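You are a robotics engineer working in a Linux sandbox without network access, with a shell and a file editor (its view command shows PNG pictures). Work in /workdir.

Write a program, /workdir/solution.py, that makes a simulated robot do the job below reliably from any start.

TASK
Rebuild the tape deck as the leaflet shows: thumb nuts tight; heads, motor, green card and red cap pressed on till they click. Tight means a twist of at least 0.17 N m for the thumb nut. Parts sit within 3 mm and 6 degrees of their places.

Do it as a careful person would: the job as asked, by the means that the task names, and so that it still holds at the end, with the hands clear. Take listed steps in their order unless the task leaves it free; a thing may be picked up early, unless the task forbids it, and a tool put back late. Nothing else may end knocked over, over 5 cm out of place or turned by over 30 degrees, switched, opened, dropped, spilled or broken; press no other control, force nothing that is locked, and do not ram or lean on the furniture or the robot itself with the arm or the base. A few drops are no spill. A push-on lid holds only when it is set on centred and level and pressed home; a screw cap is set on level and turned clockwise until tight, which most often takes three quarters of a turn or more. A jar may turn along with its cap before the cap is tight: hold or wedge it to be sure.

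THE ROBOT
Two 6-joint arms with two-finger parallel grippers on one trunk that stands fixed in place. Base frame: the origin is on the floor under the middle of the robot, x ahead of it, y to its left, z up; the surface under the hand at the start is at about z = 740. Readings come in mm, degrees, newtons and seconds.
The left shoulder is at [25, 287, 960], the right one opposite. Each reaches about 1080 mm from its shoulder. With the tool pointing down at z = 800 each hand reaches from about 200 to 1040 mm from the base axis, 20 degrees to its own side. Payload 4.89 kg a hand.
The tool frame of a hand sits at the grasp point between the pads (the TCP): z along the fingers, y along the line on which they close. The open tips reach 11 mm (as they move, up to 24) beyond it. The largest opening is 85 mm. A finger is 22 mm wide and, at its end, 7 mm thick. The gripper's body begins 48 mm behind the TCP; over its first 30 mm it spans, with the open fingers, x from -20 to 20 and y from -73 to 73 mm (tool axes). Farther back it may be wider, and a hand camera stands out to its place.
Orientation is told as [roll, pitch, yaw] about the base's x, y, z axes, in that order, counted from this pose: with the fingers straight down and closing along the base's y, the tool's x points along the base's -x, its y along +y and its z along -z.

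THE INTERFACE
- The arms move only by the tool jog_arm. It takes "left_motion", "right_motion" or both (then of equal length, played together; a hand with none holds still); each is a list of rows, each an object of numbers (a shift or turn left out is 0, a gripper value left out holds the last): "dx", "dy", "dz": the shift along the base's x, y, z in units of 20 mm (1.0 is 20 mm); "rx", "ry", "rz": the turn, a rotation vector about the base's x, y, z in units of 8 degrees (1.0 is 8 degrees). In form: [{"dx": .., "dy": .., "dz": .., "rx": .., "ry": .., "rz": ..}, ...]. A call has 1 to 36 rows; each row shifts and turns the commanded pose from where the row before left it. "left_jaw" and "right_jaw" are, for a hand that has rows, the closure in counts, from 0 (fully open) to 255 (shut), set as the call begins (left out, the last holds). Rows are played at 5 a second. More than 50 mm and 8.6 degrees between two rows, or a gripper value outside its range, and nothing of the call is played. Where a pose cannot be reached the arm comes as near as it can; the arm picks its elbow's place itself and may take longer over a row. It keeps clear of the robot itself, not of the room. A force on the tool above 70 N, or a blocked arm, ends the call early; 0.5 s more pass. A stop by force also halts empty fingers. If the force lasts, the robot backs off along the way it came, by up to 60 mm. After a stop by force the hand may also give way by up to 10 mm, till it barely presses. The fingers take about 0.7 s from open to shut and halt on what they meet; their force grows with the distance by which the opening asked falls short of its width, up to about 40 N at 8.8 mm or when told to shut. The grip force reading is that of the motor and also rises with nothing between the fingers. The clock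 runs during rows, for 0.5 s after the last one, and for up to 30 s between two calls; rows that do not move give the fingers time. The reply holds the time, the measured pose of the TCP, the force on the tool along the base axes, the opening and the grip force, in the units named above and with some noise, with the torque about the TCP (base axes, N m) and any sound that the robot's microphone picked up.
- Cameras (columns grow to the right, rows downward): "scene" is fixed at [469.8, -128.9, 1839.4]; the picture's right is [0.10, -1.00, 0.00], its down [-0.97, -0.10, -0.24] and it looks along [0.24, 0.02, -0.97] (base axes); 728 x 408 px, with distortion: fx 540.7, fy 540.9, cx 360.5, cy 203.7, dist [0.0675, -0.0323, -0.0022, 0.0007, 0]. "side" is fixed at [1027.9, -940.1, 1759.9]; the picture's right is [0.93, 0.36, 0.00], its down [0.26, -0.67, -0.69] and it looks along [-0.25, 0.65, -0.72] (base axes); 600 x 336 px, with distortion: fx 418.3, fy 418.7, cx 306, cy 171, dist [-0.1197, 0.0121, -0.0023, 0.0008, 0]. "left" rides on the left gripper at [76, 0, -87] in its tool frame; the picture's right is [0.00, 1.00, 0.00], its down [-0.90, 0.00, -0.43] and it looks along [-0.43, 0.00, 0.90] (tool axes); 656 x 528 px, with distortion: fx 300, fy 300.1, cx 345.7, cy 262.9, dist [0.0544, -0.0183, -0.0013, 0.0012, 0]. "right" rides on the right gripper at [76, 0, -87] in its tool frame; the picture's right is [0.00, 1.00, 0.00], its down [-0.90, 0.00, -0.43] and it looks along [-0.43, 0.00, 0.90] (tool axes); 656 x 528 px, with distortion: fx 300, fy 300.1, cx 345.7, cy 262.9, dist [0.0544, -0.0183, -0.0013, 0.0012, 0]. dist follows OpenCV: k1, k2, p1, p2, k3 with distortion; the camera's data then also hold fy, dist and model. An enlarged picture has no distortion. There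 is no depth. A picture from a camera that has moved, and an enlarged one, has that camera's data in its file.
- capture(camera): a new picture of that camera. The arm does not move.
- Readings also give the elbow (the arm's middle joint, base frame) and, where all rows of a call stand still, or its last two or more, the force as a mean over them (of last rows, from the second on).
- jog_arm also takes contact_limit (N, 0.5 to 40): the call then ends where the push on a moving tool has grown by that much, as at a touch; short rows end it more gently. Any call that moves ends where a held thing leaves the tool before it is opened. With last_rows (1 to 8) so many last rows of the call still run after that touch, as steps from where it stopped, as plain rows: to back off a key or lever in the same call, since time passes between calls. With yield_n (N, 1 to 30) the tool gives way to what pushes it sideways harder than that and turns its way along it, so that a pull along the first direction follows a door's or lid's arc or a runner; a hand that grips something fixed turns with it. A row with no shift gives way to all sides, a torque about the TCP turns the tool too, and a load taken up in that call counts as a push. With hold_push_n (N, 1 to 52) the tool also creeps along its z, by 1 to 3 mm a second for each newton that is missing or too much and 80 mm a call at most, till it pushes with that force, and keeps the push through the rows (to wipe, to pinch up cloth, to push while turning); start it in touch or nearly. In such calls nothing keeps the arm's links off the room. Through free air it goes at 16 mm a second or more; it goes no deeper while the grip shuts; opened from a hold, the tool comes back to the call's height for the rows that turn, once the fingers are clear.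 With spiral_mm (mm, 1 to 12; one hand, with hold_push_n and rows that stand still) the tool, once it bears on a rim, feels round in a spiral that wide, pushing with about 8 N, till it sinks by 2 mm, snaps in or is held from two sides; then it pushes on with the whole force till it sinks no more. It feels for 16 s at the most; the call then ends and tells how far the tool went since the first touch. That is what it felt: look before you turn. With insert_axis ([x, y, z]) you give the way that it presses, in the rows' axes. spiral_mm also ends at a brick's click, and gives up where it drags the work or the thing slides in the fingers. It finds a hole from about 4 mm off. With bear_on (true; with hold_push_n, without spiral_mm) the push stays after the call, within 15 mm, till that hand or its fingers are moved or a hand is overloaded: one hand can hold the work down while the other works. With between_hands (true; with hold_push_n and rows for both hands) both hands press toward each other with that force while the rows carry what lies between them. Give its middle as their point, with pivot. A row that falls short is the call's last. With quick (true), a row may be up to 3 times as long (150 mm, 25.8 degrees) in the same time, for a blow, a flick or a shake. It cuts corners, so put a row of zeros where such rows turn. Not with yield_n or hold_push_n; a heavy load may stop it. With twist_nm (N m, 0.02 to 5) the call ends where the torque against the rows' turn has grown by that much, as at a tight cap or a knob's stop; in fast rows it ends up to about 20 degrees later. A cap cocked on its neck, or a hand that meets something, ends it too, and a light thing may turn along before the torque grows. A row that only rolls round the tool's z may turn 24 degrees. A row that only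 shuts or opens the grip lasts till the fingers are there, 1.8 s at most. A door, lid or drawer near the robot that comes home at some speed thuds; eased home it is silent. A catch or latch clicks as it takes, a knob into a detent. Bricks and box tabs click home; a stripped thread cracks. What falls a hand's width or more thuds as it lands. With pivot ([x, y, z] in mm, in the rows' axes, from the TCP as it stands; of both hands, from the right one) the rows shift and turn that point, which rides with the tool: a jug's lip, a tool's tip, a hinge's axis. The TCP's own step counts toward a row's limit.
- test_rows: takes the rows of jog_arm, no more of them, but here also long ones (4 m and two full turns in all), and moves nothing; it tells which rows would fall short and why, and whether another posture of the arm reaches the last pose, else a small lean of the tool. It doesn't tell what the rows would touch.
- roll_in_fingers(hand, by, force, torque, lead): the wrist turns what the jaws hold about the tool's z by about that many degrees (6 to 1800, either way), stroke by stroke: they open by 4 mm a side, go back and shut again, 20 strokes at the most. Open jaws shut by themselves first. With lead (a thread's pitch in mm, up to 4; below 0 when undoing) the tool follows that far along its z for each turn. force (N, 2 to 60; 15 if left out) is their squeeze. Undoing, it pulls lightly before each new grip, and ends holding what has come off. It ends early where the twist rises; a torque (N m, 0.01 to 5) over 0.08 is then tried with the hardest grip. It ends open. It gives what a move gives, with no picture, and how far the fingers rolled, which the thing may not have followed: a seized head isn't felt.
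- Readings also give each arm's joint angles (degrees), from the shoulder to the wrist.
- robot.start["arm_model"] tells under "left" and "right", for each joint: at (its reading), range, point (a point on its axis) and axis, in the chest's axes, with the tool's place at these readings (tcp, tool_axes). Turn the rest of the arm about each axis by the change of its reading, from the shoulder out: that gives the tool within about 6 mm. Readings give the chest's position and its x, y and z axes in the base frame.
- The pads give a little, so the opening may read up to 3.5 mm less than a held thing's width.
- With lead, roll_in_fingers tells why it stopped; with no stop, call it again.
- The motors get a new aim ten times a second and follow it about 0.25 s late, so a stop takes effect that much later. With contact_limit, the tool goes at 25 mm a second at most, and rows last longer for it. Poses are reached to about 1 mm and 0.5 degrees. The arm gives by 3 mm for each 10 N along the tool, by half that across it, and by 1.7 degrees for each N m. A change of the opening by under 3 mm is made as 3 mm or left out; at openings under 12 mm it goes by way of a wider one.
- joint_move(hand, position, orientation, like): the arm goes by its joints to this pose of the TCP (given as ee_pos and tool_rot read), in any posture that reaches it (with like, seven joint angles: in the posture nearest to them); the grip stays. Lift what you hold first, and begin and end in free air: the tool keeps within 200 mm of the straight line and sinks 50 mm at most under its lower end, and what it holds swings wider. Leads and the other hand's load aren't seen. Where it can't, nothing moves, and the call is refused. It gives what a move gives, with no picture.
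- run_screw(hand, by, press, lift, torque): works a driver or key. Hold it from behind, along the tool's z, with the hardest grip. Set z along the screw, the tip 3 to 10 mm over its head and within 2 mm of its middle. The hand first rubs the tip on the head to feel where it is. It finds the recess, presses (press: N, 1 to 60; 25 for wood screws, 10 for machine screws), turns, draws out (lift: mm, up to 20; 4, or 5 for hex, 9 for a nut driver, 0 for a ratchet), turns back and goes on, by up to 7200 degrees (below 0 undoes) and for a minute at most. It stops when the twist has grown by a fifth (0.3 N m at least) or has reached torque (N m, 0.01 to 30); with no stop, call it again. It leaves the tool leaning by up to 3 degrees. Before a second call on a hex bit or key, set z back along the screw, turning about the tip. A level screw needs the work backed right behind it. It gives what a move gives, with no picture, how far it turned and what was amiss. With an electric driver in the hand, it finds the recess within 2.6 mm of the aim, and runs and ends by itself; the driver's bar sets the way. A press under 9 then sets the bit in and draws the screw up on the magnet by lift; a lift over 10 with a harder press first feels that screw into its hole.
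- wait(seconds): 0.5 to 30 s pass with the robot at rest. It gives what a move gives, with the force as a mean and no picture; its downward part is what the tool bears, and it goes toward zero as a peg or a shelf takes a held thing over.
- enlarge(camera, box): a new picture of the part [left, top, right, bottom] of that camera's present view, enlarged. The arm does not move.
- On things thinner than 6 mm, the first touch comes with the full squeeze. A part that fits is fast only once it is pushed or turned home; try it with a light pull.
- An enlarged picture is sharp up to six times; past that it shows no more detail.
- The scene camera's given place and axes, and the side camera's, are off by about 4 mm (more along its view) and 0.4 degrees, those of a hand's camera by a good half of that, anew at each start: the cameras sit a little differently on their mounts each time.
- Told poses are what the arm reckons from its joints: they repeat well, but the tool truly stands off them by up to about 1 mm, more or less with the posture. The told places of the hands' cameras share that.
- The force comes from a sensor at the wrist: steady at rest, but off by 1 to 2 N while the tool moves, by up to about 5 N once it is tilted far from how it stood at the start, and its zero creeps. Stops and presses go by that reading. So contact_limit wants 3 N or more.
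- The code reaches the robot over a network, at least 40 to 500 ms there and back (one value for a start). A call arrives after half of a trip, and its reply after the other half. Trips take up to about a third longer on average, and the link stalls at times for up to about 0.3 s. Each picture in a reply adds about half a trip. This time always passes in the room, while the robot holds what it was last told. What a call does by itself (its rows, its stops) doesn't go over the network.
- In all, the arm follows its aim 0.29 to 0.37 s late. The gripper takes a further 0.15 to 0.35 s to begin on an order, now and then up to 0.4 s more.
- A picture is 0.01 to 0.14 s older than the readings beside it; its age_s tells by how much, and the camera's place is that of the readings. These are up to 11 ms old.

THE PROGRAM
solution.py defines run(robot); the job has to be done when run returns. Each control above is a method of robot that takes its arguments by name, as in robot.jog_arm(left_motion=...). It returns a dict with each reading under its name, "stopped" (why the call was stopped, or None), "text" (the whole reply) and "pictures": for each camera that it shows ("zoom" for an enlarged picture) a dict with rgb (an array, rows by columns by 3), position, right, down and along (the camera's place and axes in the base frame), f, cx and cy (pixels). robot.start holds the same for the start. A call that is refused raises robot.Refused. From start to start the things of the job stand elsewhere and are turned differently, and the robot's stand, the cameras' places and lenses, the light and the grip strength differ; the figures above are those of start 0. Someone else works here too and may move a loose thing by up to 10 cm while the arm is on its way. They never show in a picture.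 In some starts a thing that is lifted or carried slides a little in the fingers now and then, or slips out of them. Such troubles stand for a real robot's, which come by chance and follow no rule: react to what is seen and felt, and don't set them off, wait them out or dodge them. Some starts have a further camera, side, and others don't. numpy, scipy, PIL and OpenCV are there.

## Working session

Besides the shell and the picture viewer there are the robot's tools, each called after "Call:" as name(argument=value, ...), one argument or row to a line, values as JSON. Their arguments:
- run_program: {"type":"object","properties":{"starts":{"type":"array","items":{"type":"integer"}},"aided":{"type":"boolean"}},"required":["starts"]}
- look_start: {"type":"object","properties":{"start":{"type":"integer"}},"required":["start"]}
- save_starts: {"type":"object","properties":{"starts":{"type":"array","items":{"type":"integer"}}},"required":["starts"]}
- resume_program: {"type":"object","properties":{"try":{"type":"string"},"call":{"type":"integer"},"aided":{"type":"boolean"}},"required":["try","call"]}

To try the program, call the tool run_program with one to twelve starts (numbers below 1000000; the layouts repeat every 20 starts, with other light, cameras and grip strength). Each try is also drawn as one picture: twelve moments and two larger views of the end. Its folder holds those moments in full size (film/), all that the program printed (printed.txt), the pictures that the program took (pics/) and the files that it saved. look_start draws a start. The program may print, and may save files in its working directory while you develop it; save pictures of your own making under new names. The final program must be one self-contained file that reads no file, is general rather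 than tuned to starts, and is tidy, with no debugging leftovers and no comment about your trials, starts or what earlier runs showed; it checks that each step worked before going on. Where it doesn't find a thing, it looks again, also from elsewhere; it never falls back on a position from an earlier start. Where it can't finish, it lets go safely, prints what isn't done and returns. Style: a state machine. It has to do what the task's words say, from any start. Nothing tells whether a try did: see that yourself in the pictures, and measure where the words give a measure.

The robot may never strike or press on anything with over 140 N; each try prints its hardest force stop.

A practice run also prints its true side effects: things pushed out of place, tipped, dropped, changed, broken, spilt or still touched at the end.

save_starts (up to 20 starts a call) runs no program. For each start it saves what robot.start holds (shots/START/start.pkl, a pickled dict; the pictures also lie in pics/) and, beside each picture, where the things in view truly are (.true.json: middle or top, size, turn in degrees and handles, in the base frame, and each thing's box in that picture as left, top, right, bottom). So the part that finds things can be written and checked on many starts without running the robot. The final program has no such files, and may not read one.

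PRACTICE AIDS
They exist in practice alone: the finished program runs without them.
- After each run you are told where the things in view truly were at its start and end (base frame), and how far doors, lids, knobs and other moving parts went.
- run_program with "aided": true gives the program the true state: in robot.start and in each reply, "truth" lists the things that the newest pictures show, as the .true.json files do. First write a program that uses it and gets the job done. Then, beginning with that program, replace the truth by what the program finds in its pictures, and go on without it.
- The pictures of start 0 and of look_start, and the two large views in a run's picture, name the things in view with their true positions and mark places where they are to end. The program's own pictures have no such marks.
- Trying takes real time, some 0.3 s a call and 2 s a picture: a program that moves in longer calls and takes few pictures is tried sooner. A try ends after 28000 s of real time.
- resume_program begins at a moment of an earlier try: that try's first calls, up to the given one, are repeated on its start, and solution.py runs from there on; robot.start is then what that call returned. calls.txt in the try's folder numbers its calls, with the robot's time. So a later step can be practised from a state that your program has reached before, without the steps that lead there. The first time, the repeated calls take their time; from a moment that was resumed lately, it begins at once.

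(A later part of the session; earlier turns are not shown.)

```bash
cd /workdir && cat src/10_base.py src/20_things.py
```

```text
"""Rebuilds the tape deck that the leaflet shows.

The hand cameras survey the table. Every thing is located by fitting the edges of a small 3-D
model to enlarged pictures. A state machine then takes the leaflet's steps in order: it finds the
part, stands it up or hands it over by way of the table if need be, measures how it sits in the
fingers, sets it on its pin, presses or screws it home and looks whether it is in place.
Lengths are in mm, angles in degrees, poses are 4 x 4 matrices in the base frame.
"""
from contextlib import suppress
from dataclasses import dataclass, replace
from functools import cache, cached_property
from itertools import product

import cv2
import numpy as np
from scipy.spatial.transform import Rotation

HANDS = ("left", "right")
TABLE = 740.0
PLATE = 24.0
UP = np.array([0.0, 0.0, 1.0])


# ---------------------------------------------------------------- poses

def turn(axis, degrees):
    """A pose that turns about the named axis or about a unit vector."""
    axis = np.eye(3)["xyz".index(axis)] if isinstance(axis, str) else axis
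    pose = np.eye(4)
    pose[:3, :3] = cv2.Rodrigues(np.radians(degrees) * np.asarray(axis, float))[0]
    return pose


def spin(vector):
    """A pose that turns by a rotation vector."""
    return turn(vector, 1.0)


def shift(*offset):
    pose = np.eye(4)
    pose[:3, 3] = offset
    return pose


def placed(pose, position):
    """The same orientation at another position."""
    pose = pose.copy()
    pose[:3, 3] = position
    return pose


def raised(pose, height):
    return shift(0, 0, height) @ pose


def inverse(pose):
    back = np.eye(4)
    back[:3, :3] = pose[:3, :3].T
    back[:3, 3] = -pose[:3, 3] @ pose[:3, :3]
    return back


def apply(pose, points):
    return np.asarray(points, float) @ pose[:3, :3].T + pose[:3, 3]


def rotation_between(start, end):
    """The rotation vector, in base axes, that turns one pose's axes into the other's."""
    return Rotation.from_matrix(end[:3, :3] @ start[:3, :3].T).as_rotvec(degrees=True)


def distance(a, b):
    """The level distance between two positions."""
    return float(np.hypot(a[0] - b[0], a[1] - b[1]))


def wrap(degrees):
    return (degrees + 180.0) % 360.0 - 180.0


def heading(vector):
    return float(np.degrees(np.arctan2(vector[1], vector[0])))


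def lean_of(axis):
    """The rotation vector that tips the vertical over into the given unit vector."""
    side = np.hypot(axis[0], axis[1])
    angle = np.degrees(np.arctan2(side, axis[2]))
    return np.array([-axis[1], axis[0], 0.0]) * angle / max(side, 1e-9)


FINGERS_DOWN = turn("y", 180)


def lean_in(tool):
    """How far the fingers are from pointing straight down."""
    return float(np.degrees(np.arccos(np.clip(-tool[2, 2], -1, 1))))


def tool_pose(position, yaw, lean=0.0):
    """Fingers down, turned by yaw, their tips swung away from the camera's side by lean."""
    return placed(turn("z", yaw) @ turn("y", -lean) @ FINGERS_DOWN, position)


# ---------------------------------------------------------------- shapes

class Shape:
    """Upright cylinders (x, y, r, z0, z1) and boxes (x0, x1, y0, y1, z0, z1), with rings
    (x, y, r, z) and flat frames (given as boxes) drawn on them."""

    def __init__(self, cylinders=(), boxes=(), rings=(), frames=(), step=1.0):
        self.cylinders = np.array(cylinders, float).reshape(-1, 5)
        self.boxes = np.array(boxes, float).reshape(-1, 3, 2)
        self.step = step
        rims = [[self._circle(x, y, r, z) for z in ends] for x, y, r, *ends in cylinders]
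        corners = [np.array(np.meshgrid(*box)).reshape(3, -1).T for box in self.boxes]
        self.solids = [np.vstack([rim[0] for rim in pair]) for pair in rims] + corners
        self.outline = np.vstack(self.solids)
        self.middle = (self.outline.min(0) + self.outline.max(0)) / 2
        self.radius = float(np.linalg.norm(self.outline - self.middle, axis=1).max())
        edges = [rim for pair in rims for rim in pair] + [self._circle(*ring) for ring in rings]
        for box in (*boxes, *frames):
            edges += self._box_edges(np.reshape(box, (3, 2)))
        self._points, self._tangents = (np.vstack(part) for part in zip(*edges))

    def _circle(self, x, y, r, z):
        angle = np.linspace(0, 2 * np.pi, max(16, int(2 * np.pi * r / self.step)), endpoint=False)
        cos, sin = np.cos(angle), np.sin(angle)
        return np.c_[x + r * cos, y + r * sin, z + 0 * cos], np.c_[-sin, cos, 0 * cos]

    def _line(self, start, end):
        run = np.subtract(end, start)
        length = np.linalg.norm(run)
        count = int(length / self.step)
        share = (np.arange(count)[:, None] + 1) / (count + 1)
        return start + share * run, np.tile(run / length, (count, 1))

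    def _box_edges(self, box):
        corners = np.unique(np.array(np.meshgrid(*box)).reshape(3, -1).T, axis=0)
        return [self._line(a, b) for i, a in enumerate(corners) for b in corners[:i]
                if np.count_nonzero(a != b) == 1]

    def edges(self, eye):
        """Points and tangents of the edges that are in sight from the eye."""
        edges = [(self._points, self._tangents)]
        for x, y, r, z0, z1 in self.cylinders:
            away = np.hypot(eye[0] - x, eye[1] - y)
            if away > r and z1 - z0 > 2 * self.step:
                towards = np.arctan2(eye[1] - y, eye[0] - x)
                for angle in towards + np.array([-1, 1]) * np.arccos(r / away):
                    side = x + r * np.cos(angle), y + r * np.sin(angle)
                    edges.append(self._line(np.array([*side, z0]), np.array([*side, z1])))
        points, tangents = (np.vstack(part) for part in zip(*edges))
        seen = ~self.hides(points, eye)
        return points[seen], tangents[seen]

    def hides(self, points, eye, grow=-0.12):
        """Which of the points lie behind one of the solids, seen from the eye."""
        start, ray = points[:, None], (eye - points + 1e-9)[:, None]
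        low = (self.boxes[..., 0] - grow - start) / ray
        high = (self.boxes[..., 1] + grow - start) / ray
        enter, leave = np.minimum(low, high).max(2), np.maximum(low, high).min(2)
        hidden = (np.maximum(enter, 0) < leave).any(1)
        x, y, r, z0, z1 = self.cylinders.T
        dx, dy = start[..., 0] - x, start[..., 1] - y
        a, b = ray[..., 0] ** 2 + ray[..., 1] ** 2, dx * ray[..., 0] + dy * ray[..., 1]
        root = np.sqrt(np.maximum(b * b - a * (dx * dx + dy * dy - (r + grow) ** 2), 0))
        low, high = ((z - start[..., 2]) / ray[..., 2] for z in (z0 - grow, z1 + grow))
        enter = np.maximum((-b - root) / a, np.minimum(low, high))
        leave = np.minimum((-b + root) / a, np.maximum(low, high))
        return hidden | (np.maximum(enter, 0) < leave).any(1)


def block(half_x, half_y, z0, z1, x=0.0, y=0.0):
    return x - half_x, x + half_x, y - half_y, y + half_y, z0, z1


# ---------------------------------------------------------------- the deck and its parts

def drum(hub, height, socket):
    return Shape([(0, 0, 30.8, 0, 14), (0, 0, hub, 14, height)],
                 rings=[(0, 0, 3.3, height), (0, 0, socket, 0)], step=1.5)


def gear(radius, hub, height):
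    return Shape([(0, 0, radius - 1.4, 0, 5), (0, 0, hub, 5, height)], step=0.8,
                 rings=[(0, 0, 2.83, height), (0, 0, 2.83, 0), (0, 0, radius, 0), (0, 0, radius, 5)])


def roller(radius, height, *rings):
    return Shape([(0, 0, radius, 0, height)],
                 rings=[(0, 0, r, z) for r in rings for z in (0, height)], step=0.6)


def head(half_width, window):
    faces = [block(window, 0, 11.2, 21.7, y=y) for y in (-8.1, 8.1)]
    return Shape(boxes=[block(half_width - 0.15, 7.85, 0, 24.7)], step=0.8,
                 frames=[block(half_width - 0.15, 7.85, 9.4, 9.4), block(4, 2.2, 0, 0), *faces])


def pin(x, y, radius, top, collar):
    return [(x, y, 5.4, 0, collar), (x, y, radius, collar, top - 1)]


# The deck's frame lies in the middle of its plate, x to the right and y towards the two posts.
DECK = Shape(
    cylinders=[*pin(-84, 18, 2, 27.3, 5), *pin(24, 18, 2, 27.3, 5), *pin(66, 20, 2.5, 32.4, 3.5),
               *pin(66, 8.5, 1.8, 23.7, 2), *pin(104, -17.3, 2.5, 19.5, 1.6),
               *pin(98, -58, 2.5, 20.5, 1.6), *pin(-66, -56, 2.5, 24.5, 1.6),
               *pin(-21, -56, 2.5, 19.5, 1.6), *pin(24, -56, 2.5, 24.5, 1.6),
               (-30, 36, 21.2, 0, 5.1), (-30, 36, 2.95, 5.1, 51),
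               (110, 22, 13.4, 0, 1.1), (110, 22, 2.9, 1.1, 7.5),
               (-119, 82, 6, 0, 34.8), (-119, 82, 2.95, 34.8, 53),
               (119, 82, 6, 0, 34.8), (119, 82, 2.95, 34.8, 53)],
    boxes=[block(134.4, 94.4, -8, -0.6),
           block(12.4, 9.4, 0, 1.1, 34, 54), block(3.5, 1.4, 1.1, 8.2, 34, 54),
           block(8.4, 9.4, 0, 1.1, -116, -4), block(3.5, 1.4, 1.1, 8.2, -116, -4),
           block(21.4, 7.4, 0, 1.1, -98, 50), block(15, 1.1, 1.1, 6.8, -98, 50)],
    step=2.0)

# The leaflet's frame lies on the table under its lower edge; the sheet leans back along x.
LEAFLET = Shape(boxes=[(x, x + 6, -213, 213, 0, 17 + 1.74 * x) for x in range(0, 144, 6)]
                + [(144, 300, -213, 213, 0, 268)],
                step=50.0)

STANDING, FALLEN, ON_ITS_SIDE = np.eye(4), turn("x", 90), turn("y", 90)


@dataclass(eq=False)
class Kind:
    """A kind of part. Its frame lies in the middle of its foot, with z up as it is mounted."""
    name: str
    shape: Shape
    colour: tuple = ()      # its tint against the table (see View.tints), and the share of it so tinted
    widths: tuple = ()      # between the pads: one if it is round, else along x and along y
    hold: float = 0.0       # the height of the fingertips when it is held from above
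    rests: tuple = ()       # the ways it may lie, other than upright
    off_centre: float = 0.0  # how far from its middle it is held, towards the camera's side
    underside: tuple = ()   # its colour from below, if that is another

    @property
    def waist(self):
        return self.shape.middle[2]

    @property
    def round(self):
        return len(self.widths) == 1

    @property
    def wheel(self):
        """Whether it is a disc with a hub."""
        return self.round and not self.rests

    def resting(self, rest, spot, yaw, floor=TABLE):
        """Its pose when it lies so, with its middle over the spot."""
        pose = turn("z", yaw) @ rest
        middle, lowest = apply(pose, self.shape.middle), apply(pose, self.shape.outline)[:, 2].min()
        return placed(pose, (spot[0] - middle[0], spot[1] - middle[1], floor - lowest))


DULL_DRUM = Kind("dull drum half", drum(11.7, 24, 3.3), (0.29, 0.14, -0.05, 0.55), (23.4,), 15.5)
SHINY_DRUM = Kind("shiny drum half", drum(19, 23, 12.3), (-0.41, -0.25, -0.17, 0.25), (38,), 15.2,
                  underside=DULL_DRUM.colour)
NUT = Kind("thumb nut", Shape([(0, 0, 7, 0, 5), (0, 0, 12.3, 5, 14)], rings=[(0, 0, 3.35, z) for z in (0, 14)]),
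           (0.45, -0.25, 0.3, 0.6), (25,), 3, (FALLEN,))
PINCH_ROLLER = Kind("pinch roller", roller(8.5, 21.9, 2.9, 5), (0.24, 0.12, -0.65, 0.3), (17,), 6, (FALLEN,))
GUIDE_ROLLER = Kind("guide roller", roller(6.5, 20.7, 2.33), (0.27, 0.03, 0.2, 0.5), (13,), 6, (FALLEN,))
AUDIO_HEAD = Kind("audio head", head(11, 6.5), (0.48, 0.56, -0.55, 0.4), (22, 16), 10, (FALLEN, ON_ITS_SIDE))
ERASE_HEAD = Kind("erase head", head(7, 4.3), (0.85, -0.6, -0.2, 0.5), (14, 16), 10, (FALLEN, ON_ITS_SIDE))
CAP = Kind("red cap", Shape([(0, 0, 6.45, 0, 10.2)], step=0.6,
                            rings=[(0, 0, 2.6, 0), (0, 0, 3.2, 0), (0, 0, 6.45, 7.1), (0, 0, 6.45, 7.7)]),
           (1.2, 0.06, -0.7, 0.5), (13,), 2, (FALLEN,))
CARD = Kind("green card", Shape(
    boxes=[block(19.8, 5.9, 0, 8.1), block(19, 0.8, 8.1, 29.3), block(9.8, 4, 13.5, 26.4),
           block(2.5, 2, 16, 24.9, -14.5), block(2.5, 2, 16, 24.9, 14.5)]),
    (-0.36, -0.24, -0.28, 0.13), (40, 8), 17, (turn("x", 95),))
MOTOR = Kind("motor", Shape([(0, 0, 12.1, 0, 26), (0, 0, 4.5, 29.2, 32.7)],
                            rings=[(0, 0, 3.2, 0), (0, 0, 12.1, 8.8)]),
             (0.28, 0.08, 0.06, 0.5), (24.2,), 10, (FALLEN,))
BLACK_REEL = Kind("black reel table", gear(25, 8, 21), (0.26, 0.22, -0.75, 0.7), (17,), 7)
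WHITE_REEL = Kind("white reel table", gear(25, 8, 21), (0.29, 0.14, 0.47, 0.7), (17,), 7)
IDLER = Kind("idler gear", gear(20, 6.9, 16), (0.52, -0.9, 0.1, 0.6), (14,), 6.5)
SMALL_GEAR = Kind("small gear", gear(14, 6.4, 16), (-0.12, 0.78, -0.49, 0.6), (13,), 6.5)
CAM_GEAR = Kind("large cam gear", gear(27, 7.9, 17), (0.25, 0.19, 0.0, 0.7), (16,), 6.5)
BAR = Kind("bridge bar", Shape(boxes=[block(129.7, 9, 0, 9)], step=2.0,
                               rings=[(x, 0, r, 9) for x in (-119, 119) for r in (3.4, 4.2)]),
           (0.26, 0.2, -0.42, 0.5), (260, 18), 1.5, off_centre=25)


@dataclass(eq=False)
class Step:
    """One part of the leaflet, and where on the deck it belongs."""
    kind: Kind
    place: tuple            # of its foot
    pin_top: float
    fastening: str = ""

    @property
    def length(self):
        """How far the part goes onto its pin."""
        return self.pin_top - self.place[2]

    @property
    def hover(self):
        """How far above its place the part is held for a look at both."""
        return 72 - self.place[2]


STEPS = (
    Step(DULL_DRUM, (-30, 36, 6.1), 52), Step(SHINY_DRUM, (-30, 36, 20), 52),
    Step(NUT, (-30, 36, 42.8), 52, "screw"),
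    Step(PINCH_ROLLER, (66, 20, 3.6), 32.4),
    Step(GUIDE_ROLLER, (-84, 18, 4.8), 27.3), Step(GUIDE_ROLLER, (24, 18, 4.8), 27.3),
    Step(AUDIO_HEAD, (34, 54, 1.3), 8.2, "press"), Step(ERASE_HEAD, (-116, -4, 1.3), 8.2, "press"),
    Step(CAP, (66, 20, 26), 32.4, "press"),
    Step(CARD, (-98, 50, 1.3), 6.8, "press"), Step(MOTOR, (110, 22, 1.5), 7.5, "press"),
    Step(BLACK_REEL, (24, -56, 1.9), 24.5), Step(IDLER, (-21, -56, 1.9), 19.5),
    Step(WHITE_REEL, (-66, -56, 1.9), 24.5),
    Step(SMALL_GEAR, (104, -17.3, 1.9), 19.5), Step(CAM_GEAR, (98, -58, 1.9), 20.5),
    Step(BAR, (0, 82, 35.4), 54),
    Step(NUT, (-119, 82, 44.4), 54, "screw"), Step(NUT, (119, 82, 44.4), 54, "screw"),
)
KINDS = tuple(dict.fromkeys(step.kind for step in STEPS))
```

```bash
cd /workdir && cat src/60_plan.py src/65_hunt.py
```

```text
# ---------------------------------------------------------------- planning

HOVER = 95.0
STEEPEST = 66.0         # of the tool's lean
SHORT = 20.0            # the cap is too small to be turned right onto a rest; so far short it is let go
SWINGS = (0, *(sign * swing for swing in range(15, 70, 10) for sign in (1, -1)))
# Where the fingers have no room: how far to each side of the part they open, and how far the
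# hand keeps aside and back.
GRIPS = [(gap, aside, back) for back in (0, 4) for aside in (0, 7, -7) for gap in (6.0, 3.5)]
BALL = np.array([direction / np.linalg.norm(direction) for direction in np.array(
    list(product(range(-3, 4), range(-3, 4), range(-3, 1)))) if np.abs(direction).max() == 3])


def surface(box, step):
    """Points all over a box."""
    spans = [np.linspace(low, high, int((high - low) / step) + 2) for low, high in np.reshape(box, (3, 2))]
    points = np.array(np.meshgrid(*spans)).reshape(3, -1).T
    return points[((points == points.min(0)) | (points == points.max(0))).any(1)]


@cache
def hand_points(opening):
    """Points all over the hand and its camera, in the tool's frame."""
    boxes = [*gripper_boxes(opening), (62, 97, -20, 20, -117, -81), (-55, -31, -16, 16, -122, -80)]
    body = [(40 * np.cos(angle), 40 * np.sin(angle), z)
            for angle in np.arange(24) * np.pi / 12 for z in range(-95, -240, -12)]
    return np.vstack([body, *(surface(box, 4 if box[5] > 0 else 7) for box in boxes)])


class Space:
    """How high things stand at each cell of the table, for telling where a hand has room."""

    def __init__(self, obstacles):
        self.heights = np.full(GRID_SIZE, TABLE, np.float32)
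        solids = [apply(pose, solid) for shape, pose in obstacles for solid in shape.solids]
        for solid in sorted(solids, key=lambda solid: solid[:, 2].max()):
            cv2.fillConvexPoly(self.heights, cv2.convexHull(cells(solid)), float(solid[:, 2].max()))
        self.tight, self.wide = (cv2.dilate(self.heights, disc(margin)) for margin in (2, 7))

    def clearances(self, points):
        """How far the points are above the things, these being widened a little and a good deal."""
        at = on_grid(points)
        return (points[:, 2] - self.tight[at]).min(), (points[:, 2] - self.wide[at]).min()

    def room(self, arm, pose, opening, load=np.zeros((0, 3))):
        """The arm's posture and the clearances of arm, hand and load, or None if out of reach."""
        posture = arm.posture(pose)
        if posture is None:
            return None
        elbow, inner, *wrist = posture.joints
        limbs = self.clearances(np.vstack([joint + 52 * BALL for joint in wrist] + [
            inner + share * (elbow - inner) + 76 * BALL for share in (0, 0.15, 0.3, 0.5, 1)]))[1]
        tight, wide = self.clearances(apply(pose, np.vstack([hand_points(int(opening)), load])))
        return posture, min(tight, limbs), min(wide, limbs)

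    def cost(self, arm, pose, opening, rise=HOVER):
        """How awkward it is to come down to this pose; infinite if that cannot be done."""
        above = arm.posture(raised(pose, rise))
        room = above and self.room(arm, pose, opening)
        if not room or room[1] < 0.7:
            return np.inf
        posture, _, wide = room
        return (2 * (wide < 0.7) + max(0, max(posture.stretch, above.stretch) - 770) / 20
                + abs(posture.twist) / 300 + max(0, abs(posture.twist) - 140) / 15)

    def route(self, arm, goal, opening, load=np.zeros((0, 3))):
        """The rows of a free way from where the tool is to the goal."""
        start = arm.pose
        for rise in (0, 30, 70, 120, 200):
            height = max(start[2, 3], goal[2, 3]) + rise
            first, last = (raised(pose, height - pose[2, 3]) for pose in (start, goal))
            for back in (0, 120, 250):
                corners = [start, *(shift(*(back * (arm.base - pose[:3, 3]) * (1, 1, 0)
                                            / distance(arm.base, pose[:3, 3]))) @ pose for pose in (first, last)), goal]
                legs = [leg for leg in zip(corners, corners[1:]) if not np.allclose(*leg, atol=0.01)]
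                rooms = (self.room(arm, pose, opening, load) for leg in legs for pose in arm.line(*leg, 12))
                if all(room and room[2] > 6 for room in rooms):
                    return [pose for leg in legs for pose in arm.line(*leg)]
        raise Trouble(f"the {arm.name} arm has no free way")


def grasp(kind, tool, *poses):
    """The pose, in a part's frame, at which a tool that is turned so holds the part, and the width
    between the pads. The fingertips keep off the floor in each of the part's given poses."""
    across, closing, along = tool[:3, :3].T
    width = 2 * kind.waist if abs(closing[2]) > 0.5 else kind.widths[-1 if abs(closing[1]) > 0.5 else 0]
    middle, overturned = kind.waist, any(pose[2, 2] < 0.3 for pose in poses)
    if kind.wheel and overturned:
        _, _, radius, _, thickness = kind.shape.cylinders[0]
        width, middle = 2 * radius + 1, thickness / 2
    if not (kind.rests or overturned) or all(pose[2, 2] > 0.9 for pose in poses):
        slope = abs(across[2])
        edge = np.clip(2.5 / max(slope, 1e-6), 4, 11)
        tip = (kind.hold + edge * slope) * UP + (11 - edge) * across * np.sign(across[2])
    else:
        tip, ups = middle * UP + 6 * along, np.array([pose[2, :3] for pose in poses])
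        lifts = (kind.shape.outline @ ups.T).min(0) + 1.5 + 11 * np.abs(ups @ across) - ups @ tip
        tip += np.linalg.lstsq(ups, np.maximum(lifts, 0), rcond=0.3)[0]
    tip[0] += np.copysign(kind.off_centre, across[0])
    return placed(tool, tip - fingertip(width) * along), width


def sidewise(kind, swings):
    """The tool's turns, in a part's frame, for closing on its sides, swung so far from its axis."""
    return [tool_pose((0, 0, 0), angle, swing) for angle in range(0, 360, 15 if kind.round else 90) for swing in swings]


ENDWISE = [turn("z", angle) @ turn("x", side) @ FINGERS_DOWN for angle in range(0, 360, 15) for side in (90, -90)]


@dataclass
class Plan:
    """An arm takes a thing with the tool at pick, and sets it down with the tool at put."""
    cost: float
    arm: Arm
    thing: Thing
    width: float
    opening: float
    pick: np.ndarray
    put: np.ndarray = None
    mounts: bool = False
    askew: bool = False     # whether the pads meet the thing so that it may turn between them


class Planner:
    """Finds how a loose thing gets to its place: at once, or by way of a free spot on the table."""

    def __init__(self, scene, arms, thing, step):
        self.scene, self.arms, self.thing, self.step = scene, arms, thing, step
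        self.space = Space(scene.fixtures() + placements(other for other in scene.loose if other is not thing))
        self.seats = [seat for arm in arms for seat in self._seats(arm)]

    def _seats(self, arm):
        """The ways in which this arm can hold the part at its place."""
        kind, place = self.step.kind, self.scene.deck @ shift(*self.step.place)
        for tool in sidewise(kind, [0]):
            tool, width = grasp(kind, tool)
            cost = self.space.cost(arm, place @ tool, width + 6, self.step.hover)
            if cost < np.inf and width < 70:
                yield Plan(cost, arm, self.thing, width, width + 6, place @ tool)

    def picks(self, arm, pose, tools, grips, rest=STANDING):
        """The ways in which this arm can take the part from that pose to that rest, the best first."""
        kind, picks = self.thing.kind, []
        for tool in tools:
            tool, width = grasp(kind, tool, pose, rest)
            tool = pose @ tool
            lean, slope = lean_in(tool), abs(tool[2, 1])
            if lean > STEEPEST or width > 70 or not arm.posture(tool):
                continue
            turning = np.linalg.norm(rotation_between(arm.pose, tool)) / 200
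            for gap, aside, back in grips:
                pick = tool @ shift(aside, 0, -back)
                cost = self.space.cost(arm, pick, width + 2 * gap) if 20 * slope < gap else np.inf
                if cost < np.inf:
                    cost += 6 - gap + abs(aside) / 2 + back + 15 * slope + turning + (lean / 30) ** 2
                    picks.append(Plan(cost, arm, self.thing, width, width + 2 * gap, pick))
                    break
        return sorted(picks, key=lambda pick: pick.cost)

    def direct(self, pose):
        tools = sidewise(self.thing.kind, [0])
        plans = [replace(pick, cost=pick.cost + seat.cost + distance(arm.pose[:3, 3], pose[:3, 3]) / 500,
                         put=seat.pick, mounts=True)
                 for arm in {seat.arm for seat in self.seats} for pick in self.picks(arm, pose, tools, GRIPS[:2])
                 for seat in self.seats if seat.arm is arm and seat.width == pick.width]
        return min(plans, key=lambda plan: plan.cost, default=None)

    def _spots(self):
        """Free spots on the table, those least out of the way first."""
        free = (self.space.heights <= TABLE) & self.scene.table
        room = cv2.distanceTransform(free.astype(np.uint8), cv2.DIST_L2, 5)[::25, ::25]
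        room -= self.thing.kind.shape.radius
        spots = np.argwhere(room > 22) * 25 + GRID_CORNER
        place = apply(self.scene.deck, self.step.place)
        ways = sum(np.linalg.norm(spots - end[:2], axis=1) for end in (self.thing.middle, place))
        costs = ways / 300 + np.maximum(0, 50 - room[room > 22]) / 15
        return [(costs[i], spots[i]) for i in np.argsort(costs)]

    def _ways(self, pose, tools, grips, rests):
        """The best picks, each with the part's pose in the hand, that turn the thing onto one of these rests."""
        kind, ways = self.thing.kind, {}
        for arm, tool, rest in product(self.arms, tools, rests):
            if kind.round:
                rest = rest @ turn("z", -90 - heading(tool[:3, 2]))
            lean = lean_in(rest @ tool)
            for pick in self.picks(arm, pose, [tool], grips, rest) if lean < STEEPEST else ():
                held, cost = inverse(pick.pick) @ pose, pick.cost + (lean / 30) ** 2
                hand = apply(kind.resting(rest, (0, 0), 0) @ inverse(held), hand_points(int(pick.width + 10)))
                key = arm, *np.round((rest @ tool)[2, :3], 1), round(rest[2, 2])
                if hand[:, 2].min() > TABLE + 0.7 and (key not in ways or cost < ways[key][0].cost):
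                    ways[key] = replace(pick, cost=cost), held, rest
        return sorted(ways.values(), key=lambda way: way[0].cost)[:10]

    def _by_table(self, ways, onward=None):
        """The best plan that sets the thing down in one of these ways, at a spot from which onward
        finds a next move."""
        best = None
        for detour, spot in self._spots() if ways else ():
            if best and detour + ways[0][0].cost + 0.5 > best.cost:
                break
            plans = []
            for (pick, held, rest), yaw in product(ways, range(0, 360, 30)):
                goal = self.thing.kind.resting(rest, spot, yaw)
                put = goal @ inverse(held)
                cost = pick.cost + detour + self.space.cost(pick.arm, put, pick.width + 10)
                plans.append((replace(pick, cost=cost, put=put), goal))
            for plan, goal in sorted(plans, key=lambda entry: entry[0].cost)[:8]:
                if plan.cost < (best.cost if best else np.inf) and (not onward or onward(goal)):
                    best = plan
        return best

    def stand_up(self, pose):
        """A move that leaves the thing upright. The cap, which is small, and an overturned wheel
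        cannot be turned that far; they are set on their edge, so that they tip the rest of the way."""
        kind = self.thing.kind
        if kind is CAP and pose[2, 2] < 0.9:
            return self._by_table(self._ways(pose, sidewise(kind, (-85, 85)), GRIPS, [turn("x", SHORT)]))
        for tilt in (45, 53, 61, 68) if kind.wheel and pose[2, 2] < 0.3 else ():
            swings = [sign * (tilt + lean) for lean in (45, 49, 53) for sign in (1, -1)]
            plan = self._by_table(self._ways(pose, sidewise(kind, swings), GRIPS[:2], [turn("x", tilt)]))
            if plan:
                return plan
        return self._by_table(self._ways(pose, sidewise(kind, SWINGS), GRIPS, [STANDING]), self.direct)

    def lay_down(self, pose):
        """A move that leaves the thing lying where it can be stood up."""
        kind = self.thing.kind
        if kind is CAP and pose[2, 2] < -0.9:
            return self._by_table(self._ways(pose, sidewise(kind, (-175, 175)), GRIPS, [turn("x", 90 + SHORT)]))
        if kind.wheel:
            return self._by_table(self._ways(pose, sidewise(kind, range(120, 241, 10)), GRIPS, [turn("x", 180)]))
        rests = [rest @ turn("z", half) for rest in kind.rests for half in ((0,) if kind.round else (0, 180))]
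        ways = self._ways(pose, sidewise(kind, range(-150, 151, 10)) + ENDWISE, GRIPS, rests)
        return self._by_table(ways, lambda goal: self._ways(goal, sidewise(kind, (-45, 45)), GRIPS[:1], [STANDING]))

    def fetch_out(self, pose):
        """A move that takes a hemmed-in thing to where it has room, however the pads meet it."""
        kind, picks = self.thing.kind, []
        outline = apply(pose, kind.shape.outline)
        for arm, yaw, lean in product(self.arms, range(0, 360, 15), (0, -20, 20, -40, 40)):
            tool = tool_pose((*self.thing.middle[:2], outline[:, 2].min() + 1.5), yaw, lean)
            across = apply(inverse(tool), outline)[:, 1]
            width = np.ptp(across)
            tool = raised(tool, 11 * abs(tool[2, 0])) @ shift(0, across.min() + width / 2, -fingertip(0))
            for gap, aside, back in GRIPS if width < 70 and arm.posture(tool) else ():
                pick, openings = tool @ shift(aside, 0, -back), np.linspace(width + 2 * gap, min(kind.widths), 4)
                cost = max(self.space.cost(arm, pick, opening) for opening in openings)
                if cost < np.inf:
                    cost += 6 - gap + abs(aside) / 2 + back + abs(lean) / 20 + width / 4
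                    picks.append(Plan(cost, arm, self.thing, width, openings[0], pick, askew=True))
                    break
        picks = sorted(picks, key=lambda pick: pick.cost)[:10]
        return self._by_table([(pick, inverse(pick.pick) @ pose, placed(pose, 0)) for pick in picks])

    def plan(self):
        """The next move of the thing, or None if no hand can take it where it lies."""
        pose = self.thing.pose
        return (self.thing.standing and self.direct(pose)) or self.stand_up(pose) or self.lay_down(pose)


# ---------------------------------------------------------------- finding a part that has fallen

def attitudes(kind):
    """Turns of which one comes near any way in which such a part may lie."""
    if kind is BAR:
        return [turn("z", yaw) @ turn("y", pitch) @ turn("x", roll)
                for yaw, pitch, roll in product(range(0, 180, 3), range(-16, 17, 8), (0, 90))]
    either_way_up = kind in (PINCH_ROLLER, GUIDE_ROLLER)
    return [turn("z", yaw) @ turn("x", tilt) @ turn("z", roll) for tilt in range(0, 91 if either_way_up else 181, 18)
            for yaw in np.linspace(0, 360, max(1, round(20 * np.sin(np.radians(tilt)))), endpoint=False)
            for roll in ([0] if kind.round else range(0, 180, 20))]


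def lattice(centre, reach, step, floors, ceilings):
    """Points round the centre whose heights lie between those of two grids."""
    points = np.mgrid[-reach:reach:step, -reach:reach:step, 4:70:2 * step].reshape(3, -1).T + (*centre[:2], TABLE)
    at = on_grid(points)
    return points[(floors[at] + 3 < points[:, 2]) & (points[:, 2] < ceilings[at])]


def evidence(views, kind, pose, others):
    """How well the pictures bear out such a part there: by its edges, by its colour, and by no
    table showing through it."""
    scores = []
    for view in views:
        body = view.silhouette((kind.shape, pose))
        colour, solid = (mask[body].sum() / max(body.sum(), 1) for mask in (view.coloured_like(kind), view.foreign))
        tolerance = max(0.5, 1.2 / view.per_mm(apply(pose, kind.shape.middle)))
        scores.append(np.sqrt(min(1.0, colour) * solid) * support([view], kind.shape, pose, others, tolerance))
    return float(np.mean(scores))


def hunt(views, kind, spot, reach, others):
    """The likeliest such part within reach of the spot, however it lies and whatever it lies on."""
    shape, guesses = kind.shape, []
    floors = cv2.morphologyEx(Space(others).heights, cv2.MORPH_OPEN, disc(4))
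    props = Space([(other, pose) for other, pose in others if other is not LEAFLET]).heights
    ceilings = cv2.dilate(props, np.ones((int(2 * shape.radius),) * 2)) + min(shape.radius, 30) + 3

    def clear(pose):
        outline = apply(pose, shape.outline)
        return (outline[:, 2] > floors[on_grid(outline)] - 3).mean()

    points = lattice(spot, reach, 3, floors, ceilings)
    votes = np.mean([view.colouring(kind, points) for view in views], 0)
    while len(votes) and votes.max() > 0.4:
        centre = points[votes.argmax()]
        votes[np.abs(points - centre)[:, :2].max(1) < 21] = 0
        middles = lattice(centre, 24, max(1.0, shape.radius / 16), floors, ceilings)
        colour = np.sqrt(np.mean([view.colouring(kind, middles) for view in views], 0))
        middles, colour = middles[colour > 0.6], colour[colour > 0.6]
        for attitude in attitudes(kind) if len(middles) else ():
            pose = placed(attitude, middles[colour.argmax()]) @ shift(*-shape.middle)
            scores = colour * np.mean([view.resemblance(shape, pose, middles) for view in views], 0)
            pose = placed(attitude, middles[scores.argmax()]) @ shift(*-shape.middle)
            guesses.append((scores.max() * clear(pose), pose))
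    poses = [fit(views, shape, pose, (5, 5, 5, 15, 15, 15), others=others, reaches=(3, 2, 2, 1.4, 1, 1, 0.7))
             for _, pose in sorted(guesses, key=lambda guess: -guess[0])[:30]]
    things = [Thing(kind, pose, evidence(views, kind, pose, others) * clear(pose)) for pose in poses
              if apply(pose, shape.outline)[:, 2].min() > TABLE - 3.5]
    trace("hunt", views, kind, spot, reach, others, things)
    best = max(things, key=lambda thing: thing.likeness * (1.06 if thing.upright else 1), default=None)
    if best and best.upright and abs(best.pose[2, 3] - TABLE) < 5:
        pose = fit(views, shape, kind.resting(STANDING, best.middle, heading(best.pose[:3, 0])), LEVEL, others=others)
        if evidence(views, kind, pose, others) > 0.75 * best.likeness:
            best.pose = pose
    return best if best and best.likeness > 0.35 else None
```

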